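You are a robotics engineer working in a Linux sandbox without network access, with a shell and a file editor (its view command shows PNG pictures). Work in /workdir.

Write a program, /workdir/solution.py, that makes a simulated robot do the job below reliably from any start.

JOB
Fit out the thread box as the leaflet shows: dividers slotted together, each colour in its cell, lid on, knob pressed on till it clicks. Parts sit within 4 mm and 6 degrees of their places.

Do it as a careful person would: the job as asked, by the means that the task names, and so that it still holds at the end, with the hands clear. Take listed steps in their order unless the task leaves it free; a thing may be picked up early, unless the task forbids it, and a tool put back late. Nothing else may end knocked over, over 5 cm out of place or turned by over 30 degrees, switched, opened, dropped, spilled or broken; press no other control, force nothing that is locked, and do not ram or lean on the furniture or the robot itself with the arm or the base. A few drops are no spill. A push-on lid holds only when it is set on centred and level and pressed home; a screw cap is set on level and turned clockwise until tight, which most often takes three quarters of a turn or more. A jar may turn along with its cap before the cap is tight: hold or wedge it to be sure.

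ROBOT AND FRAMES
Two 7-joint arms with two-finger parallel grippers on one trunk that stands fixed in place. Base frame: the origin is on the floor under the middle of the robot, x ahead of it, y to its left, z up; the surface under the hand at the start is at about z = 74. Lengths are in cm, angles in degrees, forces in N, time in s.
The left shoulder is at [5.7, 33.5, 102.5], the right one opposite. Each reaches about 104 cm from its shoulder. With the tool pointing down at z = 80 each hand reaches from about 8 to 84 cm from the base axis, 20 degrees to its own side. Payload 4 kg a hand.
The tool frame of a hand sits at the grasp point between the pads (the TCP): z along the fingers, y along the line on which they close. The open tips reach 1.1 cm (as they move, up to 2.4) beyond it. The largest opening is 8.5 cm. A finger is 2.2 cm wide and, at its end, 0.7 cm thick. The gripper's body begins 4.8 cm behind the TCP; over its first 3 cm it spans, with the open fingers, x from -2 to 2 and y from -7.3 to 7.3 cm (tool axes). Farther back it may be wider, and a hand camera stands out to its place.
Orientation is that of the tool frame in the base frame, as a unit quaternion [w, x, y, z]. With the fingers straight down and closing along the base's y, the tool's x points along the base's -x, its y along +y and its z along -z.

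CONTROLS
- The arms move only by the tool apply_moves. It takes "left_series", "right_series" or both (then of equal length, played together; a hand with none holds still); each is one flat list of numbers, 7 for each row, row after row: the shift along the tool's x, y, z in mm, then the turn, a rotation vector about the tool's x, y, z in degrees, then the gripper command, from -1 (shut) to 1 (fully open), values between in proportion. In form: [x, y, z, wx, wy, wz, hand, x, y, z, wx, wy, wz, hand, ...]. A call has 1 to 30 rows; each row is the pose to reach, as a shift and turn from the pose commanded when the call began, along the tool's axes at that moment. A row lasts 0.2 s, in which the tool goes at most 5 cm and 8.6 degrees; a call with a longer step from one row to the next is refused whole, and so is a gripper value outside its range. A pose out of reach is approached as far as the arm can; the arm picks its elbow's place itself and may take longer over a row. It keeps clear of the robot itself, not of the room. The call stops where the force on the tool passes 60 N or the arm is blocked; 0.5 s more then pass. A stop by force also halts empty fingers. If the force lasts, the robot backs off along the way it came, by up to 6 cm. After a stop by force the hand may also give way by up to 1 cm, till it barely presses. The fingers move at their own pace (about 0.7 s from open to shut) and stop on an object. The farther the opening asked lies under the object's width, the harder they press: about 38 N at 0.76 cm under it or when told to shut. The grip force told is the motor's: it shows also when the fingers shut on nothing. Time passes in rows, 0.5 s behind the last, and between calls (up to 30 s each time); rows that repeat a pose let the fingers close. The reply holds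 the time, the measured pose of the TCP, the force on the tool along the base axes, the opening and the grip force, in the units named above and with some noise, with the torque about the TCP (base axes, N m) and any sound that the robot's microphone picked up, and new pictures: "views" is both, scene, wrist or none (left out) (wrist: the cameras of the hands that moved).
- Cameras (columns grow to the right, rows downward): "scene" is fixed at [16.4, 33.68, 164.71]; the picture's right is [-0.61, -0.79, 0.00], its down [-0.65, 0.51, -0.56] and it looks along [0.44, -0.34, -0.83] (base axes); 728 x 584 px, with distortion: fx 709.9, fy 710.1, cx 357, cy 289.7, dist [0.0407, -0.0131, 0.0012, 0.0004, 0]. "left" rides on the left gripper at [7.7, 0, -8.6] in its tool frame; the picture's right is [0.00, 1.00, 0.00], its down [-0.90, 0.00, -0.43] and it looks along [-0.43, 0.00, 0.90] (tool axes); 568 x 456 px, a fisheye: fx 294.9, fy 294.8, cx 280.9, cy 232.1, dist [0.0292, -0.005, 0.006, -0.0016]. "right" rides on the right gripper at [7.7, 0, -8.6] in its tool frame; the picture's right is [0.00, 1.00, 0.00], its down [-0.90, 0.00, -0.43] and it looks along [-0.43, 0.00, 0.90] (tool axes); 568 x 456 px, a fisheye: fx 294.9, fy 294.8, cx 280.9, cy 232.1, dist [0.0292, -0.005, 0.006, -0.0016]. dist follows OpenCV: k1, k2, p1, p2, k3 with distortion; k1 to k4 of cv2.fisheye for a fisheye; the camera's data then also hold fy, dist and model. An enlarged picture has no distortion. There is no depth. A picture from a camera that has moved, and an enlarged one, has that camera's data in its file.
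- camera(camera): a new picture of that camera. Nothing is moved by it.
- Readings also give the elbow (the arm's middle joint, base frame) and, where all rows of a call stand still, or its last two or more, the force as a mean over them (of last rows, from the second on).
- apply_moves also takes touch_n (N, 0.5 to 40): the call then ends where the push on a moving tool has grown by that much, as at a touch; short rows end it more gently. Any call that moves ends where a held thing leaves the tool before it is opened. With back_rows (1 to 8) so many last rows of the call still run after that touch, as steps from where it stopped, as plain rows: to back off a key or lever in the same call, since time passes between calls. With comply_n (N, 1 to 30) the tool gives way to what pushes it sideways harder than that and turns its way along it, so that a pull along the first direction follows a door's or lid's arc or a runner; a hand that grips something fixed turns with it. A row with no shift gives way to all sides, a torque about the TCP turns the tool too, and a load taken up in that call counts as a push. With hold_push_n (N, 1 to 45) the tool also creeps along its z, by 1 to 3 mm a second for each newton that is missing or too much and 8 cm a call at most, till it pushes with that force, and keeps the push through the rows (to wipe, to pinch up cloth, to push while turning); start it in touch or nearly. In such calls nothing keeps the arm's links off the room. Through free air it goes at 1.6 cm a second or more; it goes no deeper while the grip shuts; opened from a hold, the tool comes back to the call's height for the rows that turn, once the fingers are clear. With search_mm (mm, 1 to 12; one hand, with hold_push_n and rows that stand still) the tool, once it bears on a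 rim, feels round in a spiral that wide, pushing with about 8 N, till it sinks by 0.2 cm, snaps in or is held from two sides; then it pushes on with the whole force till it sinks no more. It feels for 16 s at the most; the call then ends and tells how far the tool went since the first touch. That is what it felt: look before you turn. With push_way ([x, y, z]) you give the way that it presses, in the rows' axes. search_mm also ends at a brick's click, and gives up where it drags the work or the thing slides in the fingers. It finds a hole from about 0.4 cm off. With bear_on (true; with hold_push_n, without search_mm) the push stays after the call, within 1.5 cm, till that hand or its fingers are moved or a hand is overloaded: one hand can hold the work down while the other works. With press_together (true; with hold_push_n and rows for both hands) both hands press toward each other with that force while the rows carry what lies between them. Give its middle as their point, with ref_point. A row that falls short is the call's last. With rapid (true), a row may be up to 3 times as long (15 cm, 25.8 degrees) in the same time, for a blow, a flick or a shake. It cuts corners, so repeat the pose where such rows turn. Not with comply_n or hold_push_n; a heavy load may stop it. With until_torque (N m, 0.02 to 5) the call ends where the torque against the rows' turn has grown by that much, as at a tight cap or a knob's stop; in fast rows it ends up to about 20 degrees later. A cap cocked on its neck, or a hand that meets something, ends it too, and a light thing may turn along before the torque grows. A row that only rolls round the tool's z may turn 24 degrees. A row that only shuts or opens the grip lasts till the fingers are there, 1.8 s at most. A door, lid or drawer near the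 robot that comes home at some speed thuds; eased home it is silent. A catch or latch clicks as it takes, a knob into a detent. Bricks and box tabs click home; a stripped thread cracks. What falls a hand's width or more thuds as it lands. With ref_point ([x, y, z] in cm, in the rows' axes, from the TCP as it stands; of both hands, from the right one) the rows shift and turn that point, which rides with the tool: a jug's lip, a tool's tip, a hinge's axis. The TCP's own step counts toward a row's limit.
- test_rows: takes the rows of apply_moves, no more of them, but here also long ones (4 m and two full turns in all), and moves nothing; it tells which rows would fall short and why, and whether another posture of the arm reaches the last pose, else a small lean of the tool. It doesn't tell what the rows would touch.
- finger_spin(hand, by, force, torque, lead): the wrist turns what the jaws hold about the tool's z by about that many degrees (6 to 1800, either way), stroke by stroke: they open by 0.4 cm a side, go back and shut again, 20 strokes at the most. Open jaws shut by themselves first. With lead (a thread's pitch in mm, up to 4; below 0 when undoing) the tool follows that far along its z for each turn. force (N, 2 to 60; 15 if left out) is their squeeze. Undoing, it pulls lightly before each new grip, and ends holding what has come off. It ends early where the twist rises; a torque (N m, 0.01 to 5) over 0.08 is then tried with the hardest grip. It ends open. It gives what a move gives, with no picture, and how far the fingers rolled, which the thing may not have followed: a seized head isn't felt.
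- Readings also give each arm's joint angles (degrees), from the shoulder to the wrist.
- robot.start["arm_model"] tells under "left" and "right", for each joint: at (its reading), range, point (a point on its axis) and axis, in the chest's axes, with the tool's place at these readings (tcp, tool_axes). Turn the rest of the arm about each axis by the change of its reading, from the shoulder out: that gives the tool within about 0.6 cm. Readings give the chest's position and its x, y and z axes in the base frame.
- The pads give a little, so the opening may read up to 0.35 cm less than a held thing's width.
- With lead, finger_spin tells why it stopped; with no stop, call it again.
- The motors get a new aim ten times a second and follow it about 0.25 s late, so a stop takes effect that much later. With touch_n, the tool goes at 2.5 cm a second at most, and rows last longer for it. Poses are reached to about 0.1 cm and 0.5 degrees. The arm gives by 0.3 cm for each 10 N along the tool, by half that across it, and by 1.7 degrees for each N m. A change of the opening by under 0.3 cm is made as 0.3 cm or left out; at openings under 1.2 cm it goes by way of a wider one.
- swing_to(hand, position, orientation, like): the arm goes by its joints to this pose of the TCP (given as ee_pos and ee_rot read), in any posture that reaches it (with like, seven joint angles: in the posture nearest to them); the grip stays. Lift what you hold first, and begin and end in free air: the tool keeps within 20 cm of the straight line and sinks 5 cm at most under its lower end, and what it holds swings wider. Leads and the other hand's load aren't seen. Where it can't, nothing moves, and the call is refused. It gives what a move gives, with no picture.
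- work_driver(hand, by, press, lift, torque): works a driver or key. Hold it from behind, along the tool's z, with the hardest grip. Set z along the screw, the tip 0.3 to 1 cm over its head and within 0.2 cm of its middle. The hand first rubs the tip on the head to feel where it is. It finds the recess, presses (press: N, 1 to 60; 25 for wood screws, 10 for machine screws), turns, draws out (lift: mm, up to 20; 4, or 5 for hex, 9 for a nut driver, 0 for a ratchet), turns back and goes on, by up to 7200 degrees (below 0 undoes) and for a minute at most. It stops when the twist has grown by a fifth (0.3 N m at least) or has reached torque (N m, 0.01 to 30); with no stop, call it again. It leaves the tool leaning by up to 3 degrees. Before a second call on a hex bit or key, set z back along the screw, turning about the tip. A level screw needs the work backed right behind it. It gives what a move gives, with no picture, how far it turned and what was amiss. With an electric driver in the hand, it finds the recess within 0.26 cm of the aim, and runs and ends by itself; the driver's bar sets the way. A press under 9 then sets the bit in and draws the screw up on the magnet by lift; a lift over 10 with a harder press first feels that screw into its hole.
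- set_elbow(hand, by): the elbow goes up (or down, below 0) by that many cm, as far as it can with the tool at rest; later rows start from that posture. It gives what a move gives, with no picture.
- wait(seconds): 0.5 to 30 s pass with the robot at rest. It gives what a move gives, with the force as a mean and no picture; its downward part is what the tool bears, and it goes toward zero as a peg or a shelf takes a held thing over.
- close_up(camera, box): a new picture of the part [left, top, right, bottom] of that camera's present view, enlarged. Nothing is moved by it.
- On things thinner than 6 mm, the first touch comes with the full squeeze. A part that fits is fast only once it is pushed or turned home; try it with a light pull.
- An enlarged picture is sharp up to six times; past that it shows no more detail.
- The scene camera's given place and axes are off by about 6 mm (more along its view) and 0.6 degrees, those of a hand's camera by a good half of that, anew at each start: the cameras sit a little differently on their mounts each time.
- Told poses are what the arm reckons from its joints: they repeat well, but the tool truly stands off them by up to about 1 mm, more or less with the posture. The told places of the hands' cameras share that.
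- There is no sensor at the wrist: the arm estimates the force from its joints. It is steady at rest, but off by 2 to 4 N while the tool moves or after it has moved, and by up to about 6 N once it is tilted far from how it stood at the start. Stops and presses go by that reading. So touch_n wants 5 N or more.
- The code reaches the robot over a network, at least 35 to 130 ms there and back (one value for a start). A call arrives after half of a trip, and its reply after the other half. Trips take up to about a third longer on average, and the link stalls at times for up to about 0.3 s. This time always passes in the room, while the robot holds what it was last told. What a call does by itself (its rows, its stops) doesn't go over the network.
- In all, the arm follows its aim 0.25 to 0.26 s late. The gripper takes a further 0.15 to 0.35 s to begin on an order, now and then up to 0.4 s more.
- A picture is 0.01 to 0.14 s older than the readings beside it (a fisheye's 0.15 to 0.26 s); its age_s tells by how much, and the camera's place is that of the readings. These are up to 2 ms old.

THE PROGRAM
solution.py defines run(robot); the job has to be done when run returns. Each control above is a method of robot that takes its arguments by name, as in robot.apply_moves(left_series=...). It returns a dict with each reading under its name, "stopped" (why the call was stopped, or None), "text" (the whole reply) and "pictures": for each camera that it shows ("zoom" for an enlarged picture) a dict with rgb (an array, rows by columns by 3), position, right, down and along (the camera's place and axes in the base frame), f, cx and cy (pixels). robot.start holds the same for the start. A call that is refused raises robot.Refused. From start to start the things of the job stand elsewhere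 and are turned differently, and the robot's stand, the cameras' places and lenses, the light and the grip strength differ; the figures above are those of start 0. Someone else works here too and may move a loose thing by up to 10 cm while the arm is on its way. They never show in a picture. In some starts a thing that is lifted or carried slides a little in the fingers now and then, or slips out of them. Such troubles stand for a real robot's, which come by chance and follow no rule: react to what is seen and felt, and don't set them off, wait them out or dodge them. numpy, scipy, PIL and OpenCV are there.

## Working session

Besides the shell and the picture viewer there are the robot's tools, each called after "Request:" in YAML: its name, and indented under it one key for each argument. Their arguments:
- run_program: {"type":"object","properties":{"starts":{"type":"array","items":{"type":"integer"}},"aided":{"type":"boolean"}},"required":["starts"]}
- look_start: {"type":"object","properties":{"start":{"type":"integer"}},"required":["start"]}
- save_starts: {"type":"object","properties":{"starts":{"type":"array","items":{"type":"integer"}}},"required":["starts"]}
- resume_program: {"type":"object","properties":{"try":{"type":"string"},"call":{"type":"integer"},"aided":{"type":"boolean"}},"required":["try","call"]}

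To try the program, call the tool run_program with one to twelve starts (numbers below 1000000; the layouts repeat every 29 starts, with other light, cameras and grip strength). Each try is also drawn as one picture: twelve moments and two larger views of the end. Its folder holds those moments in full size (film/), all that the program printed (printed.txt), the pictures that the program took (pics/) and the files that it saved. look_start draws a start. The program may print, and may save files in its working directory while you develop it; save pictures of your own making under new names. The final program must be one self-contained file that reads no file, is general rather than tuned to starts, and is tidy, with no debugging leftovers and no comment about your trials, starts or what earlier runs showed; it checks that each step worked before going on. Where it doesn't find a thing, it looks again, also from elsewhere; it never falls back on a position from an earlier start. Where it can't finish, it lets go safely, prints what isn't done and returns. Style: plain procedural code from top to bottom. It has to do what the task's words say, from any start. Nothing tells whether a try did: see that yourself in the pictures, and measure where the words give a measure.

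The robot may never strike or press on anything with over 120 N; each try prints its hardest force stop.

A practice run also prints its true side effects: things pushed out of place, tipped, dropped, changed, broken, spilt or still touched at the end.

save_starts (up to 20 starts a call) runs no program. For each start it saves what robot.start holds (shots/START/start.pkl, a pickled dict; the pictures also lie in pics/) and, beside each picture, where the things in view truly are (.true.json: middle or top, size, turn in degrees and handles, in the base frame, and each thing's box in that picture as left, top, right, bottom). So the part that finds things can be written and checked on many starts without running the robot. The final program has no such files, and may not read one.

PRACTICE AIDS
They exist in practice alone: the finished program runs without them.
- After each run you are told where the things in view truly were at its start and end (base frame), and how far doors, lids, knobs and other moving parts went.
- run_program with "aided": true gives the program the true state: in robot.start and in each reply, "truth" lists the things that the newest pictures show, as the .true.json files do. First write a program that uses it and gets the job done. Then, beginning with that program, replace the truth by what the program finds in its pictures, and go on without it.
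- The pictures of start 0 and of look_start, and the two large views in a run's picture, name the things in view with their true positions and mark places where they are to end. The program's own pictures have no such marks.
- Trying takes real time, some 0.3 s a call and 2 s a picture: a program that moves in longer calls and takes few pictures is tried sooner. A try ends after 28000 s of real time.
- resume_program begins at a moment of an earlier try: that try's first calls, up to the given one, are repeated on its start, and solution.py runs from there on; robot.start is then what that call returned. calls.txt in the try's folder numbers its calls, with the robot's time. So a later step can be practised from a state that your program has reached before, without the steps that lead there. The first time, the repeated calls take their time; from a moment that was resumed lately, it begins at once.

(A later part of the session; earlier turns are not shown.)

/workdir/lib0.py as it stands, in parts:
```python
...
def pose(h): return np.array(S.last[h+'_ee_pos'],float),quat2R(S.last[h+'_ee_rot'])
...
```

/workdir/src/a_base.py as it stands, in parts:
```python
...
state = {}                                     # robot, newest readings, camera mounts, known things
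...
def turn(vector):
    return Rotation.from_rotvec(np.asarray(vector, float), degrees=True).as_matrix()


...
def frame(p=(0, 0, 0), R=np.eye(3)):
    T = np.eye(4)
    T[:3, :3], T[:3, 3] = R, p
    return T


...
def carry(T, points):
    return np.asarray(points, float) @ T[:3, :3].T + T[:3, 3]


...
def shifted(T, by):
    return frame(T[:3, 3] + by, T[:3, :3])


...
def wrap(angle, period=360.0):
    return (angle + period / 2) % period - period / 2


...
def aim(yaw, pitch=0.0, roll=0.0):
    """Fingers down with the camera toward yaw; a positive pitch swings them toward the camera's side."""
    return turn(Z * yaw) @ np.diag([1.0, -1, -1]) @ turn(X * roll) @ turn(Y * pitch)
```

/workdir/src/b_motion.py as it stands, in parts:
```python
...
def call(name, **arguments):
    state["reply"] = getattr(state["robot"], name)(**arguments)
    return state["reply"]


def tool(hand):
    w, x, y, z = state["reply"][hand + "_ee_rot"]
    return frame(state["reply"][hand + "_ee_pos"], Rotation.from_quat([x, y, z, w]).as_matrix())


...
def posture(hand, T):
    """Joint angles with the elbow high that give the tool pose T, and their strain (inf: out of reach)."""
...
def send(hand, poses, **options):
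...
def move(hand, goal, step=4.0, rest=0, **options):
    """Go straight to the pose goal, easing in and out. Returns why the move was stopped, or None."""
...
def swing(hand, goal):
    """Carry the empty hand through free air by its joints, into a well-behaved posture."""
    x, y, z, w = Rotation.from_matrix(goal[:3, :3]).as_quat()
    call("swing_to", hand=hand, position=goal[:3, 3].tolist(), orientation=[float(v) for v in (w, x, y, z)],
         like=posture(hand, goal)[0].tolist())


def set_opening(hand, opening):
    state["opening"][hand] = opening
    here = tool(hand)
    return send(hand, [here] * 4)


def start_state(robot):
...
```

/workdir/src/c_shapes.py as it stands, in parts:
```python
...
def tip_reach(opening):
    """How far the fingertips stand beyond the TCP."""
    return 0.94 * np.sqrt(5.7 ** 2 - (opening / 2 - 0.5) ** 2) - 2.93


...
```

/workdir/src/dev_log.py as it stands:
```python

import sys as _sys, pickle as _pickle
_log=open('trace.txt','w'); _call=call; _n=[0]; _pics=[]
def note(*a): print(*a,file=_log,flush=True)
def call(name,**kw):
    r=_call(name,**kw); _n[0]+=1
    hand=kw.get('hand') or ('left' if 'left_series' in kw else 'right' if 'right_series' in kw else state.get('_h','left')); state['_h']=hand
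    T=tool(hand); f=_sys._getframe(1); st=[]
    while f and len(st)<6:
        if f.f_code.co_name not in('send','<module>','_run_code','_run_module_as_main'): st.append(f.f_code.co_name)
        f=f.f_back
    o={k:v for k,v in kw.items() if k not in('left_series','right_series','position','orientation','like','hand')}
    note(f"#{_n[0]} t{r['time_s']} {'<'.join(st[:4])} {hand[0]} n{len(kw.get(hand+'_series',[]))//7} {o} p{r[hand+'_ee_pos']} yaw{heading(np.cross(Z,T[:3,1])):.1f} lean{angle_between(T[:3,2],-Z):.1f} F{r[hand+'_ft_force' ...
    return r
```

View /workdir/view/m.png

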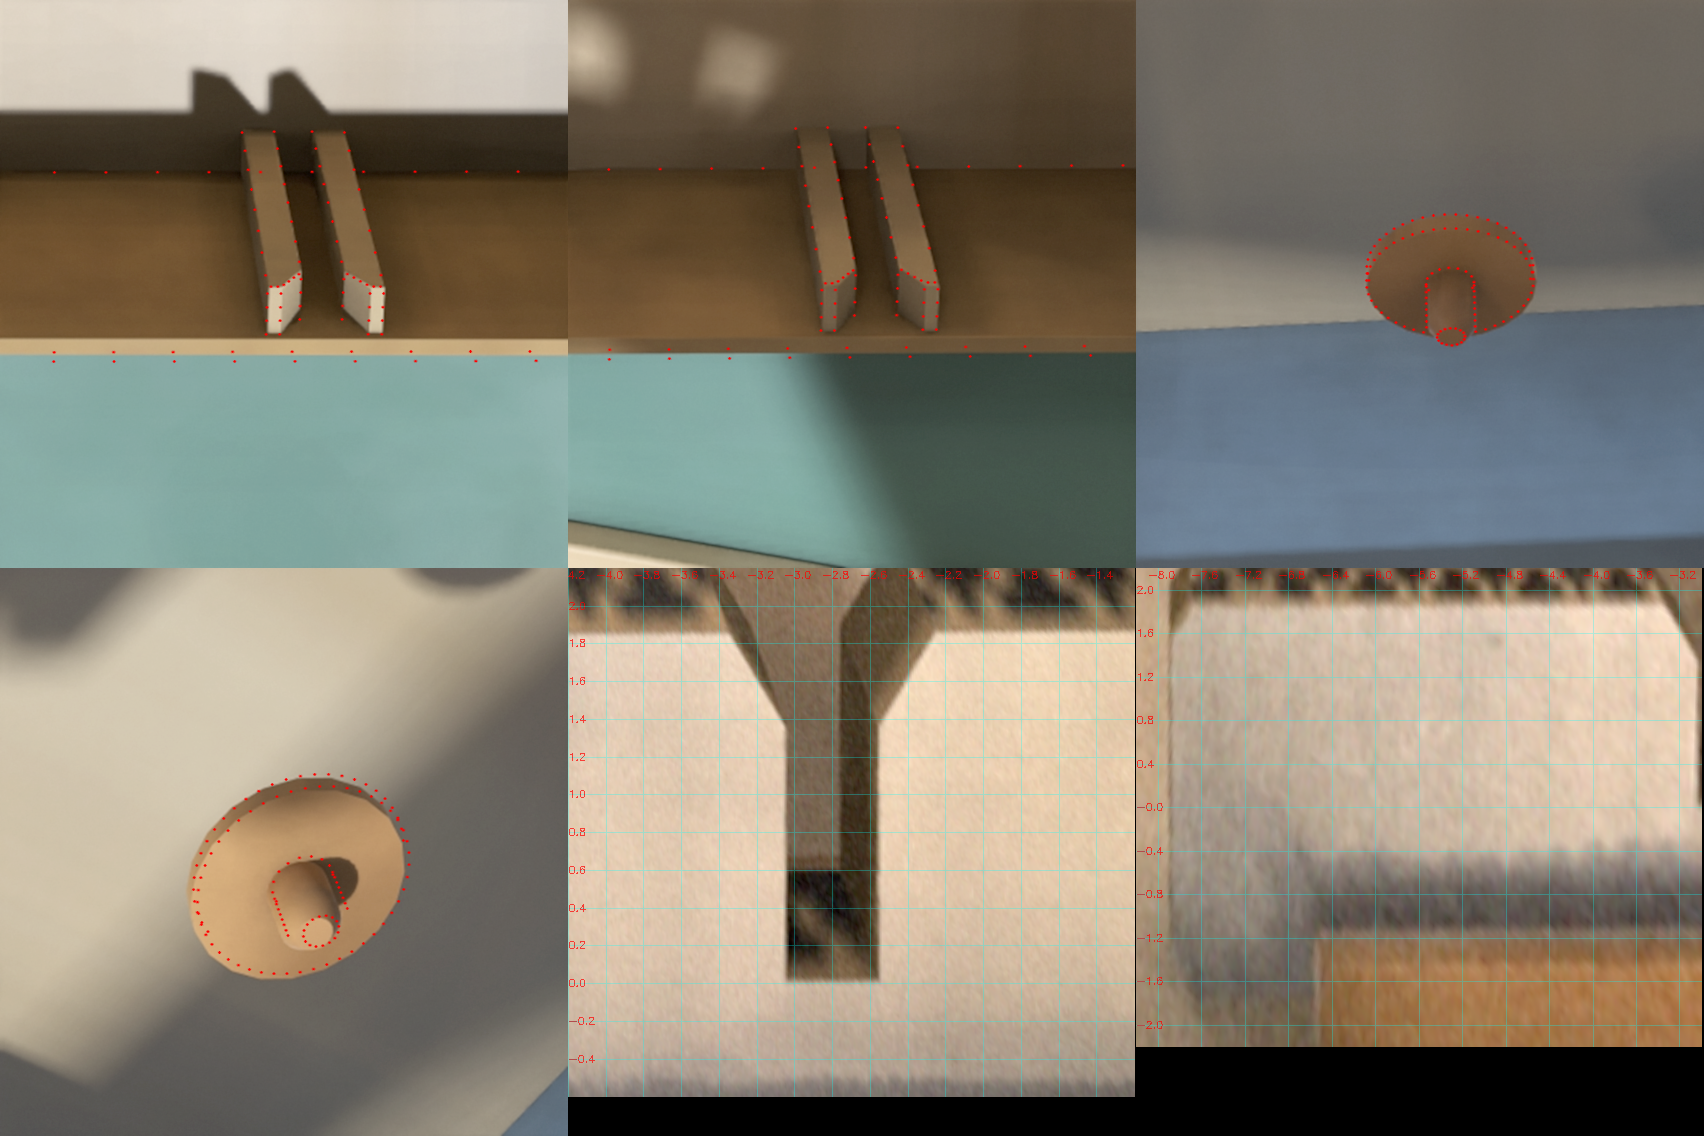

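```bash
cd /workdir; cat > src/t_mech.py <<'E'
def tr(name,r=None):
    r=r or state['reply']
    return [(t['centre'],t['yaw'],t['tilt']) for t in r.get('truth',[]) if name in t['name']]
def snap(name,hand):
    r=call('camera',camera=hand); note('   TRUTH',name,tr(name,r))
def run(robot):
    start_state(robot)
    T={t['name']:t for t in robot.start['truth']}
    D=sorted([t['centre'] for t in robot.start['truth'] if 'div' in t['name']])
    B=frame(np.array(T['thread box']['centre'])-Z*2.8,turn(Z*T['thread box']['yaw']))
    swing('right',frame((36,-44,106),aim(0)))
    h='left'
    def at(tipP,R,op): return frame(np.array(tipP)-R[:,2]*tip_reach(op),R)
    swing(h,frame((60,30,100),aim(0)))
    for i,d in enumerate(D):
        # a lean across the divider only as far as the reach needs it
        for roll in range(0,30,2):
            R=turn(Y*-roll)@aim(-90 if i<2 else 90); G=at(np.array(d)+Z*0.3,R,0.4)
            if posture(h,shifted(G,Z*6))[1]<1.5: break
        note('roll',roll)
        set_opening(h,2.0); move(h,shifted(G,Z*8)); move(h,shifted(G,-G[:3,2]*3),rest=2); snap('div',h)
        move(h,G,step=.5,touch_n=10); set_opening(h,0); call('wait',seconds=.5); snap('div',h)
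        move(h,shifted(tool(h),Z*2),step=.3); snap('div',h); move(h,shifted(tool(h),Z*6)); snap('div',h)
        off=[(0,2.7,0),(0,-2.7,0),(2.7,0,0),(-2.7,0,0)][i]; yw=T['thread box']['yaw']+(0 if i<2 else 90)
        best=min([(posture(h,at(carry(B,off)+Z*(3.7+6),aim(yw+a,p),.4))[1]+abs(p)/30,a,p) for a in(0,180) for p in range(-25,31,5)])
        note('best',best)
        G=at(carry(B,off)+Z*3.7,aim(yw+best[1],0),.4); G=at(carry(B,off)+Z*3.7,aim(yw+best[1],0),.4)
        move(h,shifted(G,Z*10)); move(h,shifted(G,Z*4.5),rest=2); snap('div',h)
        move(h,shifted(G,-Z*.3),step=.3,touch_n=12); call('wait',seconds=.5); set_opening(h,1.6); move(h,shifted(tool(h),Z*8),rest=1); snap('div',h)
    swing(h,frame((36,44,106),aim(0)))
    h='right'; l=np.array(T['window lid']['centre']); peg=l+Z*(3.6-.62)
    G=at(peg,aim(0),.5); swing(h,shifted(G,Z*12)); set_opening(h,2.0); move(h,shifted(G,Z*2),rest=2); move(h,G,step=.3,touch_n=6); set_opening(h,0); snap('lid',h)
    move(h,shifted(tool(h),Z*8),step=1.5); call('wait',seconds=1); snap('lid',h)
    G=at(B[:3,3]+Z*(1.6+7.2-.62),aim(wrap(T['thread box']['yaw']-T['window lid']['yaw'],90)),.5)
    move(h,shifted(G,Z*7),step=2); move(h,shifted(G,Z*4.6),rest=2); snap('lid',h)
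    move(h,shifted(G,-Z*.3),step=.3,touch_n=10); call('wait',seconds=.5); set_opening(h,2); move(h,shifted(tool(h),Z*8)); snap('lid',h)
    lid=np.array(tr('window lid')[0][0])
    k=np.array(T['lid knob']['centre']); G=at(k-Z*.1,aim(0),2.4); set_opening(h,4.5); move(h,shifted(G,Z*14)); move(h,shifted(G,Z*2),rest=2);move(h,G,step=.5,touch_n=8); set_opening(h,0); snap('knob',h)
    move(h,shifted(G,Z*14)); G=at(lid+Z*(2.9+1.0),aim(0),2.4); move(h,shifted(G,Z*4)); move(h,shifted(G,Z*1.2),rest=2);move(h,shifted(G,Z*1.2),rest=2); snap('knob',h)
    move(h,shifted(G,-Z*.3),step=.15,touch_n=6); snap('knob',h)
    send(h,[tool(h)]*10,hold_push_n=25); snap('knob',h)
    set_opening(h,4.5); move(h,shifted(tool(h),Z*8)); snap('knob',h)
E
cat src/a_base.py src/b_motion.py src/c_shapes.py src/dev_log.py src/t_mech.py > solution.py
```

```text
(no output)
```

Request:
run_program:
  starts: [3]
  aided: true

```text
start 3: the program crashed; ended at 23 s after 6 calls; force stops 0; side effects: none; picture: runs/012_start3/film.png
truly, at the start (base frame, cm): thread box middle [70.9, 9.5, 76.8], turned 169.0 degrees; slotted divider middle [74.9, 38.2, 76.4], turned -90.0 degrees; slotted divider middle [78.7, 38.2, 76.4], turned -90.0 degrees; slotted divider middle [82.5, 38.2, 76.4], turned -90.0 degrees; slotted divider middle [86.3, 38.2, 76.4], turned -90.0 degrees; red reel middle [60.8, 41.6, 77.5], turned -90.0 degrees; orange reel middle [66.5, 49.0, 77.5], turned 35.0 degrees; yellow reel middle [59.2, 50.1, 77.5], turned -117.0 degrees; green reel middle [59.5, -34.1, 76.9], turned -112.0 degrees; blue reel middle [68.2, 26.0, 77.5], turned -52.0 degrees; purple reel middle [48.8, -30.1, 75.7], turned -88.0 degrees; pink reel middle [69.9, 38.5, 77.5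], turned 171.0 degrees; white reel middle [62.1, 34.5, 77.5], turned -74.0 degrees; black reel middle [61.9, 25.9, 77.5], turned 84.0 degrees; window lid middle [74.5, -26.9, 78.2], turned -96.0 degrees; lid knob middle [60.5, -23.8, 75.7], turned 26.0 degrees
truly, at the end (base frame, cm): thread box middle [70.9, 9.5, 76.8], turned 169.0 degrees; slotted divider middle [74.9, 38.2, 76.4], turned -90.0 degrees; slotted divider middle [78.7, 38.2, 76.4], turned -90.0 degrees; slotted divider middle [82.5, 38.2, 76.4], turned -90.0 degrees; slotted divider middle [86.3, 38.2, 76.4], turned -90.0 degrees; red reel middle [60.8, 41.6, 77.5], turned -90.0 degrees; orange reel middle [66.5, 49.0, 77.5], turned 35.0 degrees; yellow reel middle [59.2, 50.1, 77.5], turned -117.0 degrees; green reel middle [59.5, -34.1, 76.9], turned -112.0 degrees; blue reel middle [68.2, 26.0, 77.5], turned -52.0 degrees; purple reel middle [48.8, -30.1, 75.7], turned -88.0 degrees; pink reel middle [69.9, 38.5, 77.5], turned 171.0 degrees; white reel middle [62.1, 34.5, 77.5], turned -74.0 degrees; black reel middle [61.9, 25.9, 77.5], turned 84.0 degrees; window lid middle [74.5, -26.9, 78.2], turned -96.0 degrees; lid knob middle [60.5, -23.8, 75.7], turned 26.0 degrees
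Traceback (most recent call last):
  File "solution.py", line 306, in run
    set_opening(h,2.0); move(h,shifted(G,Z*8)); move(h,shifted(G,-G[:3,2]*3),rest=2); snap('div',h)
                                                                                      ~~~~^^^^^^^^^
  File "solution.py", line 290, in snap
    r=call('camera',camera=hand); note('   TRUTH',name,tr(name,r))
  File "solution.py", line 278, in call
    T=tool(hand); f=_sys._getframe(1); st=[]
  File "solution.py", line 91, in tool
    w, x, y, z = state["reply"][hand + "_ee_rot"]
                 ~~~~~~~~~~~~~~^^^^^^^^^^^^^^^^^^
KeyError: 'left_ee_rot'
```

```bash
cd /workdir; R=$(ls -d runs/* | tail -1); grep -v 'snap<' $R/trace.txt | sed 's/ q\[[^]]*\]//; s/the commanded pose.*//; s/<run//; s/(left hand): the force on the tool changed by as much as was asked/TOUCH/' | cut -c1-210
```

```text
#1 t6.9 swing r n0 {} p[36.56, -42.81, 106.24] yaw2.1 lean1.5 F[13.0, 22.5, 1.0] g8.15/0.1  
#2 t16.1 swing l n0 {} p[60.02, 30.06, 100.01] yaw0.0 lean0.3 F[-1.2, -1.3, -1.1] g8.51/0.1  
roll 0
#3 t18.2 set_opening l n4 {} p[59.98, 30.0, 100.0] yaw0.0 lean0.2 F[-1.4, -1.7, 0.1] g2.03/0.0  
#4 t22.0 move l n16 {} p[74.9, 38.2, 87.13] yaw-89.8 lean0.1 F[-0.7, -0.9, 1.4] g2.03/0.0  
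#5 t23.4 move l n4 {} p[74.99, 38.23, 82.15] yaw-90.2 lean0.0 F[-1.3, -0.6, 1.3] g2.03/0.0  
```

```bash
cd /workdir; python3 - <<'E'
s=open('src/b_motion.py').read()
s=s.replace('''    state["reply"] = getattr(state["robot"], name)(**arguments)
    return state["reply"]''','''    reply = getattr(state["robot"], name)(**arguments)
    state["reply"] = {**state["reply"], **reply}
    return reply''')
open('src/b_motion.py','w').write(s)
s=open('src/dev_log.py').read()
s=s.replace("_n[0]+=1\n","_n[0]+=1\n    if name in('camera','close_up'): note(f'#{_n[0]} {name}'); return r\n")
open('src/dev_log.py','w').write(s)
E
sed -i 's/(36,-44,106)/(34,-30,106)/; s/(36,44,106)/(34,32,106)/' src/t_mech.py
cat > tr.sh <<'E'
#!/bin/bash
R=${1:-$(ls -d runs/* | tail -1)}
grep -v '^#[0-9]* camera\|^#[0-9]* close_up' $R/trace.txt | sed 's/; the commanded pose[^;]*\(got\|one\)//; s/<run//; s/stopped in row \([0-9]*\) ([a-z]* hand): the force on the tool changed by as much as was asked/TOUCH\1/; s/ {}//'
E
chmod +x tr.sh; cat src/a_base.py src/b_motion.py src/c_shapes.py src/dev_log.py src/t_mech.py > solution.py
```

```text
(no output)
```

Request:
run_program:
  starts: [3]
  aided: true

```text
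start 3: the program crashed; ended at 159 s after 86 calls; force stops 0; side effects: none; picture: runs/013_start3/film.png
truly, at the start (base frame, cm): thread box middle [70.9, 9.5, 76.8], turned 169.0 degrees; slotted divider middle [74.9, 38.2, 76.4], turned -90.0 degrees; slotted divider middle [78.7, 38.2, 76.4], turned -90.0 degrees; slotted divider middle [82.5, 38.2, 76.4], turned -90.0 degrees; slotted divider middle [86.3, 38.2, 76.4], turned -90.0 degrees; red reel middle [60.8, 41.6, 77.5], turned -90.0 degrees; orange reel middle [66.5, 49.0, 77.5], turned 35.0 degrees; yellow reel middle [59.2, 50.1, 77.5], turned -117.0 degrees; green reel middle [59.5, -34.1, 76.9], turned -112.0 degrees; blue reel middle [68.2, 26.0, 77.5], turned -52.0 degrees; purple reel middle [48.8, -30.1, 75.7], turned -88.0 degrees; pink reel middle [69.9, 38.5, 77.5], turned 171.0 degrees; white reel middle [62.1, 34.5, 77.5], turned -74.0 degrees; black reel middle [61.9, 25.9, 77.5], turned 84.0 degrees; window lid middle [74.5, -26.9, 78.2], turned -96.0 degrees; lid knob middle [60.5, -23.8, 75.7], turned 26.0 degrees
truly, at the end (base frame, cm): 
Traceback (most recent call last):
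  File "solution.py", line 319, in run
    G=at(peg,aim(0),.5); swing(h,shifted(G,Z*12)); set_opening(h,2.0); move(h,shifted(G,Z*2),rest=2); move(h,G,step=.3,touch_n=6); set_opening(h,0); snap('lid',h)
                         ~~~~~^^^^^^^^^^^^^^^^^^^
  File "solution.py", line 166, in swing
    like=posture(hand, goal)[0].tolist())
         ^^^^^^^^^^^^^^^^^^^^^^^^^^^^^
AttributeError: 'NoneType' object has no attribute 'tolist'
```

```bash
cd /workdir; ./tr.sh | sed 's/ q\[[^]]*\]//' | cut -c1-200
```

```text
#1 t8.5 swing r n0 p[34.01, -29.98, 105.99] yaw0.0 lean0.1 F[1.2, 0.2, -0.8] g8.51/0.0  
#2 t17.0 swing l n0 p[59.99, 29.95, 99.99] yaw0.3 lean0.3 F[-0.5, -0.5, 0.8] g8.51/0.1  
roll 0
#3 t19.1 set_opening l n4 p[59.99, 29.96, 99.99] yaw-0.1 lean0.3 F[-0.7, -0.6, 1.0] g2.03/0.0  
#4 t22.9 move l n16 p[74.92, 38.22, 87.2] yaw-89.8 lean0.3 F[-1.8, -0.5, 1.7] g2.03/0.0  
#5 t24.3 move l n4 p[74.89, 38.19, 82.06] yaw-89.8 lean0.2 F[-0.5, -0.2, 0.7] g2.03/0.0  
   TRUTH div [([74.9, 38.2, 76.4], -90.0, 0), ([78.7, 38.2, 76.4], -90.0, 0), ([82.5, 38.2, 76.4], -90.0, 180), ([86.3, 38.2, 76.4], -90.0, 180)]
#7 t26.5 move l n8 {'touch_n': 10} p[74.93, 38.22, 79.05] yaw-90.3 lean0.4 F[-0.4, -1.1, 0.8] g2.03/0.1  
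#8 t28.5 set_opening l n4 p[74.94, 38.22, 79.16] yaw-90.3 lean0.4 F[-0.3, -1.3, 1.1] g0.4/25.1  
#9 t29.5 run l n0 {'seconds': 0.5} p[74.94, 38.22, 79.16] yaw-90.3 lean0.4 F[-0.2, -1.2, 1.3] g0.4/24.5  
   TRUTH div [([74.9, 38.2, 76.4], -90.0, 1), ([78.7, 38.2, 76.4], -90.0, 0), ([82.5, 38.2, 76.4], -90.0, 180), ([86.3, 38.2, 76.4], -90.0, 180)]
#11 t32.0 move l n9 p[74.87, 38.2, 81.13] yaw-90.3 lean0.4 F[-1.2, 0.2, 0.1] g0.4/25.3  
   TRUTH div [([74.9, 38.2, 78.4], -90.0, 0), ([78.7, 38.2, 76.4], -90.0, 0), ([82.5, 38.2, 76.4], -90.0, 180), ([86.3, 38.2, 76.4], -90.0, 180)]
#13 t33.0 move l n2 p[74.87, 38.16, 87.18] yaw-90.3 lean0.3 F[0.4, -1.0, 0.4] g0.4/25.1  
   TRUTH div [([74.9, 38.2, 84.4], -90.0, 0), ([78.7, 38.2, 76.4], -90.0, 0), ([82.5, 38.2, 76.4], -90.0, 180), ([86.3, 38.2, 76.4], -90.0, 180)]
best (np.float64(0.16739802633457707), 180, 5)
#15 t36.4 move l n14 p[70.47, 6.91, 90.02] yaw-11.1 lean0.3 F[-1.1, -1.3, -0.1] g0.4/25.2  
#16 t37.8 move l n4 p[70.32, 6.83, 84.7] yaw-10.7 lean0.4 F[-1.8, -0.4, 0.7] g0.4/24.7  
   TRUTH div [([70.3, 6.8, 81.9], -11.0, 0), ([78.7, 38.2, 76.4], -90.0, 0), ([82.5, 38.2, 76.4], -90.0, 180), ([86.3, 38.2, 76.4], -90.0, 180)]
#18 t42.6 move l n21 {'touch_n': 12} p[70.4, 6.84, 80.57] yaw-11.0 lean0.3 F[-4.2, 0.2, 10.3] g0.4/25.2  
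#19 t43.7 run l n0 {'seconds': 0.5} p[70.4, 6.84, 80.56] yaw-11.0 lean0.3 F[-4.2, 0.3, 10.1] g0.4/25.2  
#20 t45.9 set_opening l n4 p[70.39, 6.83, 80.58] yaw-11.0 lean0.3 F[-1.9, -1.3, 0.6] g1.6/0.1  
#21 t47.2 move l n4 p[70.35, 6.85, 87.88] yaw-11.0 lean0.3 F[-1.4, -0.2, 0.9] g1.6/0.1  
   TRUTH div [([70.4, 6.8, 77.8], -11.0, 0), ([78.7, 38.2, 76.4], -90.0, 0), ([82.5, 38.2, 76.4], -90.0, 180), ([86.3, 38.2, 76.4], -90.0, 180)]
roll 4
#23 t49.0 set_opening l n4 p[70.34, 6.87, 87.83] yaw-11.0 lean0.3 F[-1.4, -0.6, 1.0] g2.0/0.0  
#24 t52.4 move l n14 p[78.58, 38.18, 87.02] yaw-90.1 lean3.9 F[-0.8, -0.2, 0.8] g2.0/0.0  
#25 t53.9 move l n4 p[78.35, 38.26, 82.18] yaw-90.0 lean4.1 F[-0.6, -0.7, -0.1] g2.0/0.1  
   TRUTH div [([70.4, 6.8, 77.8], -11.0, 0), ([78.7, 38.2, 76.4], -90.0, 0), ([82.5, 38.2, 76.4], -90.0, 180), ([86.3, 38.2, 76.4], -90.0, 180)]
#27 t56.1 move l n8 {'touch_n': 10} p[78.52, 38.22, 79.03] yaw-90.0 lean4.1 F[-1.3, -1.1, 1.2] g2.0/0.0  
#28 t58.1 set_opening l n4 p[78.48, 38.24, 79.07] yaw-90.0 lean4.0 F[-2.9, -0.7, 1.6] g0.4/24.7  
#29 t59.1 run l n0 {'seconds': 0.5} p[78.48, 38.24, 79.07] yaw-90.0 lean4.0 F[-2.9, -0.7, 1.6] g0.4/24.8  
   TRUTH div [([70.4, 6.8, 77.8], -11.0, 0), ([78.7, 38.2, 76.4], -90.0, 3), ([82.5, 38.2, 76.4], -90.0, 180), ([86.3, 38.2, 76.4], -90.0, 180)]
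#31 t61.6 move l n9 p[78.52, 38.21, 81.06] yaw-90.1 lean4.1 F[-0.6, -1.0, -0.6] g0.4/24.7  
   TRUTH div [([70.4, 6.8, 77.8], -11.0, 0), ([78.7, 38.2, 78.4], -90.0, 4), ([82.7, 38.2, 76.4], -90.0, 180), ([86.5, 38.2, 76.4], -90.0, 180)]
#33 t62.6 move l n2 p[78.57, 38.15, 87.14] yaw-90.1 lean4.1 F[-0.9, 0.7, 0.0] g0.4/24.9  
   TRUTH div [([70.4, 6.8, 77.8], -11.0, 0), ([78.8, 38.2, 84.4], -90.0, 4), ([82.7, 38.2, 76.4], -90.0, 180), ([86.5, 38.2, 76.4], -90.0, 180)]
best (np.float64(0.16666666666666666), 180, 5)
#35 t66.0 move l n14 p[71.45, 12.21, 90.04] yaw-11.1 lean0.1 F[0.6, -0.8, 0.3] g0.4/24.9  
#36 t67.4 move l n4 p[71.37, 12.14, 84.71] yaw-10.7 lean0.0 F[-0.4, -1.7, -0.1] g0.4/24.9  
   TRUTH div [([70.4, 6.8, 77.8], -11.0, 0), ([71.4, 12.1, 82.0], -11.0, 0), ([82.7, 38.2, 76.4], -90.0, 180), ([86.5, 38.2, 76.4], -90.0, 180)]
#38 t72.2 move l n21 {'touch_n': 12} p[71.48, 12.18, 80.46] yaw-10.8 lean0.2 F[-2.4, 0.2, 10.8] g0.4/25.6  
#39 t73.3 run l n0 {'seconds': 0.5} p[71.49, 12.18, 80.46] yaw-10.8 lean0.2 F[-1.9, -0.1, 9.9] g0.4/24.9  
#40 t75.5 set_opening l n4 p[71.48, 12.18, 80.49] yaw-10.8 lean0.1 F[0.0, -1.2, 1.8] g1.6/0.2  
#41 t76.8 move l n4 p[71.44, 12.18, 87.8] yaw-11.4 lean0.0 F[0.5, -1.4, 0.4] g1.6/0.1  
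   TRUTH div [([70.4, 6.8, 77.8], -11.0, 0), ([71.4, 12.1, 77.8], -11.0, 0), ([82.7, 38.2, 76.4], -90.0, 180), ([86.5, 38.2, 76.4], -90.0, 180)]
roll 10
#43 t78.5 set_opening l n4 p[71.45, 12.19, 87.8] yaw-11.4 lean0.0 F[0.6, -1.5, 0.3] g2.0/0.1  
#44 t82.8 move l n19 p[81.94, 38.19, 86.97] yaw90.1 lean9.7 F[-0.2, -0.3, 1.9] g2.0/0.0  
#45 t84.2 move l n4 p[81.56, 38.27, 82.01] yaw90.1 lean10.3 F[-1.1, -0.8, 1.4] g2.0/0.0  
   TRUTH div [([70.4, 6.8, 77.8], -11.0, 0), ([71.4, 12.1, 77.8], -11.0, 0), ([82.7, 38.2, 76.4], -90.0, 180), ([86.5, 38.2, 76.4], -90.0, 180)]
#47 t86.4 move l n8 {'touch_n': 10} p[82.07, 38.16, 79.1] yaw90.1 lean10.2 F[-1.4, 0.4, 1.2] g2.0/0.0  
#48 t88.4 set_opening l n4 p[82.02, 38.15, 79.1] yaw90.0 lean9.8 F[-2.5, -0.1, 1.5] g0.4/25.6  
#49 t89.4 run l n0 {'seconds': 0.5} p[82.02, 38.15, 79.1] yaw90.0 lean9.8 F[-2.5, 0.0, 1.5] g0.4/25.4  
   TRUTH div [([70.4, 6.8, 77.8], -11.0, 0), ([71.4, 12.1, 77.8], -11.0, 0), ([82.5, 38.2, 76.4], -90.0, 171), ([86.5, 38.2, 76.4], -90.0, 180)]
#51 t91.8 move l n9 p[82.09, 38.2, 81.15] yaw90.1 lean9.7 F[-1.3, -0.5, -0.1] g0.4/25.2  
   TRUTH div [([70.4, 6.8, 77.8], -11.0, 0), ([71.4, 12.1, 77.8], -11.0, 0), ([82.6, 38.2, 78.5], -90.0, 171), ([86.6, 38.2, 76.4], -90.0, 180)]
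#53 t92.9 move l n2 p[82.1, 38.25, 87.06] yaw90.1 lean9.6 F[0.1, -1.4, 0.3] g0.4/25.6  
   TRUTH div [([70.4, 6.8, 77.8], -11.0, 0), ([71.4, 12.1, 77.8], -11.0, 0), ([82.6, 38.3, 84.3], -90.0, 171), ([86.6, 38.2, 76.4], -90.0, 180)]
best (np.float64(0.0), 0, 0)
#55 t97.0 move l n17 {'views': 'none'} p[75.2, 24.09, 88.66] yaw-5.4 lean4.9 F[-1.3, 0.8, 1.2] g0.4/25.1  
#56 t101.0 move l n17 p[68.16, 9.95, 90.03] yaw-100.9 lean0.3 F[-1.1, -0.6, 0.6] g0.4/25.5  
#57 t102.4 move l n4 p[68.29, 10.04, 84.68] yaw-101.1 lean0.3 F[-0.5, -0.9, 0.5] g0.4/24.7  
   TRUTH div [([70.4, 6.8, 77.8], -11.0, 0), ([71.4, 12.1, 77.8], -11.0, 0), ([68.3, 10.0, 81.9], 79.0, 179), ([86.6, 38.2, 76.4], -90.0, 180)]
#59 t107.2 move l n21 {'touch_n': 12} p[68.32, 10.07, 80.54] yaw-101.3 lean0.5 F[-3.0, 2.1, 10.1] g0.4/25.9  
#60 t108.3 run l n0 {'seconds': 0.5} p[68.32, 10.06, 80.54] yaw-101.3 lean0.6 F[-2.9, 2.0, 10.1] g0.4/25.2  
#61 t110.5 set_opening l n4 p[68.32, 10.07, 80.56] yaw-101.3 lean0.6 F[-0.5, -0.3, 0.4] g1.6/0.1  
#62 t111.8 move l n4 p[68.28, 9.99, 87.81] yaw-100.9 lean0.0 F[-0.8, -0.6, -0.2] g1.6/0.1  
   TRUTH div [([70.4, 6.8, 77.8], -11.0, 0), ([71.5, 12.1, 77.8], -11.0, 0), ([68.3, 10.0, 77.8], 79.0, 180), ([86.6, 38.2, 76.4], -90.0, 180)]
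roll 16
#64 t113.5 set_opening l n4 p[68.29, 10.0, 87.81] yaw-100.9 lean0.0 F[-0.8, -0.5, -0.1] g2.0/0.1  
#65 t117.4 move l n17 {'views': 'none'} p[76.67, 23.5, 87.41] yaw-8.9 lean7.9 F[-0.8, -0.8, 1.3] g2.0/0.0  
#66 t121.7 move l n18 p[85.64, 38.22, 87.13] yaw90.1 lean15.9 F[-0.8, 0.0, 1.7] g2.0/0.2  
#67 t123.1 move l n4 p[84.81, 38.21, 81.86] yaw89.7 lean16.2 F[-0.5, -1.3, 0.6] g2.0/0.1  
   TRUTH div [([70.4, 6.8, 77.8], -11.0, 0), ([71.5, 12.1, 77.8], -11.0, 0), ([68.3, 10.0, 77.8], 79.0, 180), ([86.6, 38.2, 76.4], -90.0, 180)]
#69 t125.3 move l n8 {'touch_n': 10} p[85.67, 38.2, 78.96] yaw90.3 lean15.8 F[-0.5, -1.1, 0.3] g2.0/0.0  
#70 t127.1 set_opening l n4 p[85.61, 38.2, 79.04] yaw90.1 lean15.6 F[-0.3, -1.1, 0.1] g0.4/25.4  
#71 t128.1 run l n0 {'seconds': 0.5} p[85.6, 38.2, 79.05] yaw90.1 lean15.6 F[-0.6, -1.2, 0.2] g0.4/25.3  
   TRUTH div [([70.4, 6.8, 77.8], -11.0, 0), ([71.5, 12.1, 77.8], -11.0, 0), ([68.3, 10.0, 77.8], 79.0, 180), ([86.3, 38.2, 76.4], -90.0, 166)]
#73 t130.6 move l n9 p[85.63, 38.23, 81.05] yaw90.1 lean15.8 F[-1.0, -0.7, 0.4] g0.4/24.9  
   TRUTH div [([70.4, 6.8, 77.8], -11.0, 0), ([71.5, 12.1, 77.8], -11.0, 0), ([68.3, 10.0, 77.8], 79.0, 180), ([86.4, 38.3, 78.4], -90.0, 165)]
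#75 t131.6 move l n2 p[85.6, 38.22, 87.02] yaw90.1 lean15.9 F[-0.6, -0.3, 0.1] g0.4/24.6  
   TRUTH div [([70.4, 6.8, 77.8], -11.0, 0), ([71.5, 12.1, 77.8], -11.0, 0), ([68.3, 10.0, 77.8], 79.0, 180), ([86.4, 38.3, 84.3], -90.0, 164)]
best (np.float64(1.7101312914879485), 0, 20)
#77 t135.8 move l n17 {'views': 'none'} p[79.8, 24.15, 88.58] yaw-2.1 lean8.0 F[-0.9, -1.0, 1.0] g0.4/25.0  
#78 t141.3 move l n18 p[73.51, 9.33, 89.92] yaw-98.4 lean0.9 F[-2.0, -0.5, 0.0] g0.4/25.5  
#79 t142.8 move l n4 p[73.53, 8.98, 84.64] yaw-101.4 lean0.4 F[-1.0, -0.5, 0.4] g0.4/25.4  
   TRUTH div [([70.4, 6.8, 77.8], -11.0, 0), ([71.5, 12.1, 77.8], -11.0, 0), ([68.3, 10.0, 77.8], 79.0, 180), ([73.5, 8.9, 81.9], 79.0, 179)]
#81 t147.6 move l n21 {'touch_n': 12} p[73.59, 8.94, 80.51] yaw-100.9 lean0.5 F[-2.5, -1.3, 10.1] g0.4/25.3  
#82 t148.7 run l n0 {'seconds': 0.5} p[73.6, 8.94, 80.5] yaw-100.9 lean0.5 F[-2.3, -1.2, 10.5] g0.4/24.9  
#83 t150.8 set_opening l n4 p[73.56, 8.95, 80.52] yaw-100.9 lean0.5 F[-0.8, -1.2, 1.8] g1.6/0.1  
#84 t152.2 move l n4 p[73.64, 9.03, 87.87] yaw-100.9 lean0.3 F[-1.5, -1.4, 0.9] g1.6/0.0  
   TRUTH div []
#86 t158.9 swing l n0 p[34.0, 32.0, 105.94] yaw-0.2 lean0.1 F[0.2, -0.8, 1.0] g1.6/0.1  
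```

```bash
cd /workdir; ls; ls src runs; cat src/a_base.py src/b_motion.py
```

```text
dv.py
leaf.py
lib0.py
m0.pkl
m1.py
m2.py
m3.py
m4.py
m5.py
mont.py
mv.py
ortho.py
pics
runs
shots
solution.py
src
start0
tab.py
tr.sh
view
runs:
002_start1
004_start4
005_start27
006_start17
007_start17
008_start0
009_start0
010_start0
011_start0
012_start3
013_start3

src:
a_base.py
b_motion.py
c_shapes.py
d_vision.py
dev_log.py
t_geom.py
t_mech.py
t_survey.py
"""Fit out the thread box: dividers, nine reels, lid and knob, in the leaflet's order.

Lengths are in cm and angles in degrees; poses are 4 x 4 matrices in the base frame.
Things are found by fitting the edges of their known shapes to hand-camera pictures.
"""
import itertools

import cv2
import numpy as np
from scipy.optimize import linear_sum_assignment
from scipy.spatial.transform import Rotation

X, Y, Z = np.eye(3)
SIDE = {"left": 1, "right": -1}
TABLE, BOARD = 74.0, 0.6                       # height of the table, thickness of the parts boards
UPPER_ARM, FOREARM, WRIST = 42.1, 31.4, 30.95

state = {}                                     # robot, newest readings, camera mounts, known things


# ---------------------------------------------------------------- geometry

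def turn(vector):
    return Rotation.from_rotvec(np.asarray(vector, float), degrees=True).as_matrix()


def turn_vector(R):
    return Rotation.from_matrix(R).as_rotvec(degrees=True)


def frame(p=(0, 0, 0), R=np.eye(3)):
    T = np.eye(4)
    T[:3, :3], T[:3, 3] = R, p
    return T


def inverse(T):
    return frame(-T[:3, :3].T @ T[:3, 3], T[:3, :3].T)


def carry(T, points):
    return np.asarray(points, float) @ T[:3, :3].T + T[:3, 3]


def nudged(T, step):
    """T shifted and turned along its own axes by the six numbers of step."""
    return T @ frame(step[:3], turn(step[3:]))


def shifted(T, by):
    return frame(T[:3, 3] + by, T[:3, :3])


def unit(v):
    return v / (np.linalg.norm(v, axis=-1, keepdims=True) + 1e-12)


def wrap(angle, period=360.0):
    return (angle + period / 2) % period - period / 2


def heading(v):
    return np.degrees(np.arctan2(v[1], v[0]))


def angle_between(a, b):
    return np.degrees(np.arccos(np.clip(np.sum(unit(a) * unit(b), -1), -1, 1)))


def angle_about(a, b, axis):
    return np.degrees(np.arctan2(np.sum(np.cross(a, b) * axis, -1), np.sum(a * b, -1)))


def grid(*ranges):
    return np.array(list(itertools.product(*ranges)), float)


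def aim(yaw, pitch=0.0, roll=0.0):
    """Fingers down with the camera toward yaw; a positive pitch swings them toward the camera's side."""
    return turn(Z * yaw) @ np.diag([1.0, -1, -1]) @ turn(X * roll) @ turn(Y * pitch)


# ---------------------------------------------------------------- arms

def call(name, **arguments):
    reply = getattr(state["robot"], name)(**arguments)
    state["reply"] = {**state["reply"], **reply}
    return reply


def tool(hand):
    w, x, y, z = state["reply"][hand + "_ee_rot"]
    return frame(state["reply"][hand + "_ee_pos"], Rotation.from_quat([x, y, z, w]).as_matrix())


def gap(hand):
    return state["reply"][hand + "_finger_gap"]


def posture(hand, T):
    """Joint angles with the elbow high that give the tool pose T, and their strain (inf: out of reach)."""
    side, shoulder = SIDE[hand], state["shoulder"][hand]
    span = T[:3, 3] - WRIST * T[:3, 2] - shoulder
    reach = np.linalg.norm(span)
    if not 30 < reach < UPPER_ARM + FOREARM - 1.2:
        return None, np.inf
    along = span / reach
    up = unit(Z - along[2] * along)
    swivel = np.arange(-30.0, 41, 5)
    foot = (UPPER_ARM ** 2 - FOREARM ** 2 + reach ** 2) / (2 * reach)
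    out = np.outer(np.cos(np.radians(swivel)), up) + np.outer(np.sin(np.radians(swivel)), side * np.cross(up, along))
    elbow = foot * along + np.sqrt(UPPER_ARM ** 2 - foot ** 2) * out
    upper, fore = unit(elbow), unit(span - elbow)
    axis2, axis4 = unit(np.cross(Z, upper)), unit(np.cross(upper, fore))
    axis6 = unit(np.cross(fore, T[:3, 2]))
    axis6 *= np.where(np.sum(axis6 * axis4, 1) < 0, -1, 1)[:, None]
    q = np.stack([-side * np.degrees(np.arctan2(upper[:, 1], upper[:, 0])), angle_between(upper, Z),
                  side * angle_about(axis2, axis4, upper), angle_between(upper, fore),
                  side * angle_about(axis4, axis6, fore), angle_about(fore, T[:3, 2], axis6),
                  side * angle_about(axis6, -T[:3, 1], T[:3, 2])], 1)
    strain = ((swivel - 5) / 50) ** 2 + (np.maximum(abs(q) - [90, 90, 90, 120, 70, 95, 120], 0) ** 2).sum(1) / 900
    strain += (np.maximum(45 - q[:, 3], 0) / 20) ** 2 + (np.maximum(20 - abs(q[:, 5]), 0) / 25) ** 2
    strain[(abs(q) > [165, 120, 165, 140, 165, 112, 163]).any(1)] = np.inf
    return q[strain.argmin()], strain.min()


def lean_and_yaw(hand, T):
    """The tool's lean off the vertical and its yaw, counted without a jump over the wrist's whole range."""
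    lean = unit(np.cross(-Z, T[:3, 2])) * angle_between(-Z, T[:3, 2])
    outward = heading(T[:3, 3] - WRIST * T[:3, 2] - state["shoulder"][hand])
    return lean, outward + wrap(heading(turn(-lean) @ T[:3, 0]) - outward)


def send(hand, poses, **options):
    start = inverse(tool(hand))
    command = float(np.clip(state["opening"][hand] / 4.25 - 1, -1, 1))
    rows = []
    for T in poses:
        step = start @ T
        rows += [*(10 * step[:3, 3]), *turn_vector(step[:3, :3]), command]
    return call("apply_moves", **{hand + "_series": [float(v) for v in rows]}, **options)["stopped"]


def move(hand, goal, step=4.0, rest=0, **options):
    """Go straight to the pose goal, easing in and out. Returns why the move was stopped, or None."""
    for _ in range(6):
        start = tool(hand)
        (lean, yaw), (end_lean, end_yaw) = lean_and_yaw(hand, start), lean_and_yaw(hand, goal)
        way, tip, twist = goal[:3, 3] - start[:3, 3], end_lean - lean, end_yaw - yaw
        count = int(1.25 * max(np.linalg.norm(way) / step, (abs(twist) + np.linalg.norm(tip)) / 7.5)) + 1
        shares = np.arange(1, count + 1) / count
        shares -= 0.04 * np.sin(2 * np.pi * shares)
        poses = [frame(start[:3, 3] + s * way, turn(lean + s * tip) @ aim(yaw + s * twist)) for s in shares]
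        if count <= 26:
            return send(hand, poses + [goal] * rest, **options)
        stopped = send(hand, poses[:min(22, count // 2)], **{**options, "views": "none"})
        if stopped:
            return stopped
    return "the arm does not get there"


def swing(hand, goal):
    """Carry the empty hand through free air by its joints, into a well-behaved posture."""
    x, y, z, w = Rotation.from_matrix(goal[:3, :3]).as_quat()
    call("swing_to", hand=hand, position=goal[:3, 3].tolist(), orientation=[float(v) for v in (w, x, y, z)],
         like=posture(hand, goal)[0].tolist())


def set_opening(hand, opening):
    state["opening"][hand] = opening
    here = tool(hand)
    return send(hand, [here] * 4)


def start_state(robot):
    model = robot.start["arm_model"]
    chest = np.array(robot.start["chest position"])
    state.clear()
    state.update(robot=robot, reply=robot.start, things={}, held={"left": None, "right": None},
                 opening={hand: 8.5 for hand in SIDE}, mount={hand: np.eye(4) for hand in SIDE},
                 shoulder={hand: chest + model[hand]["point"][1] for hand in SIDE})
```

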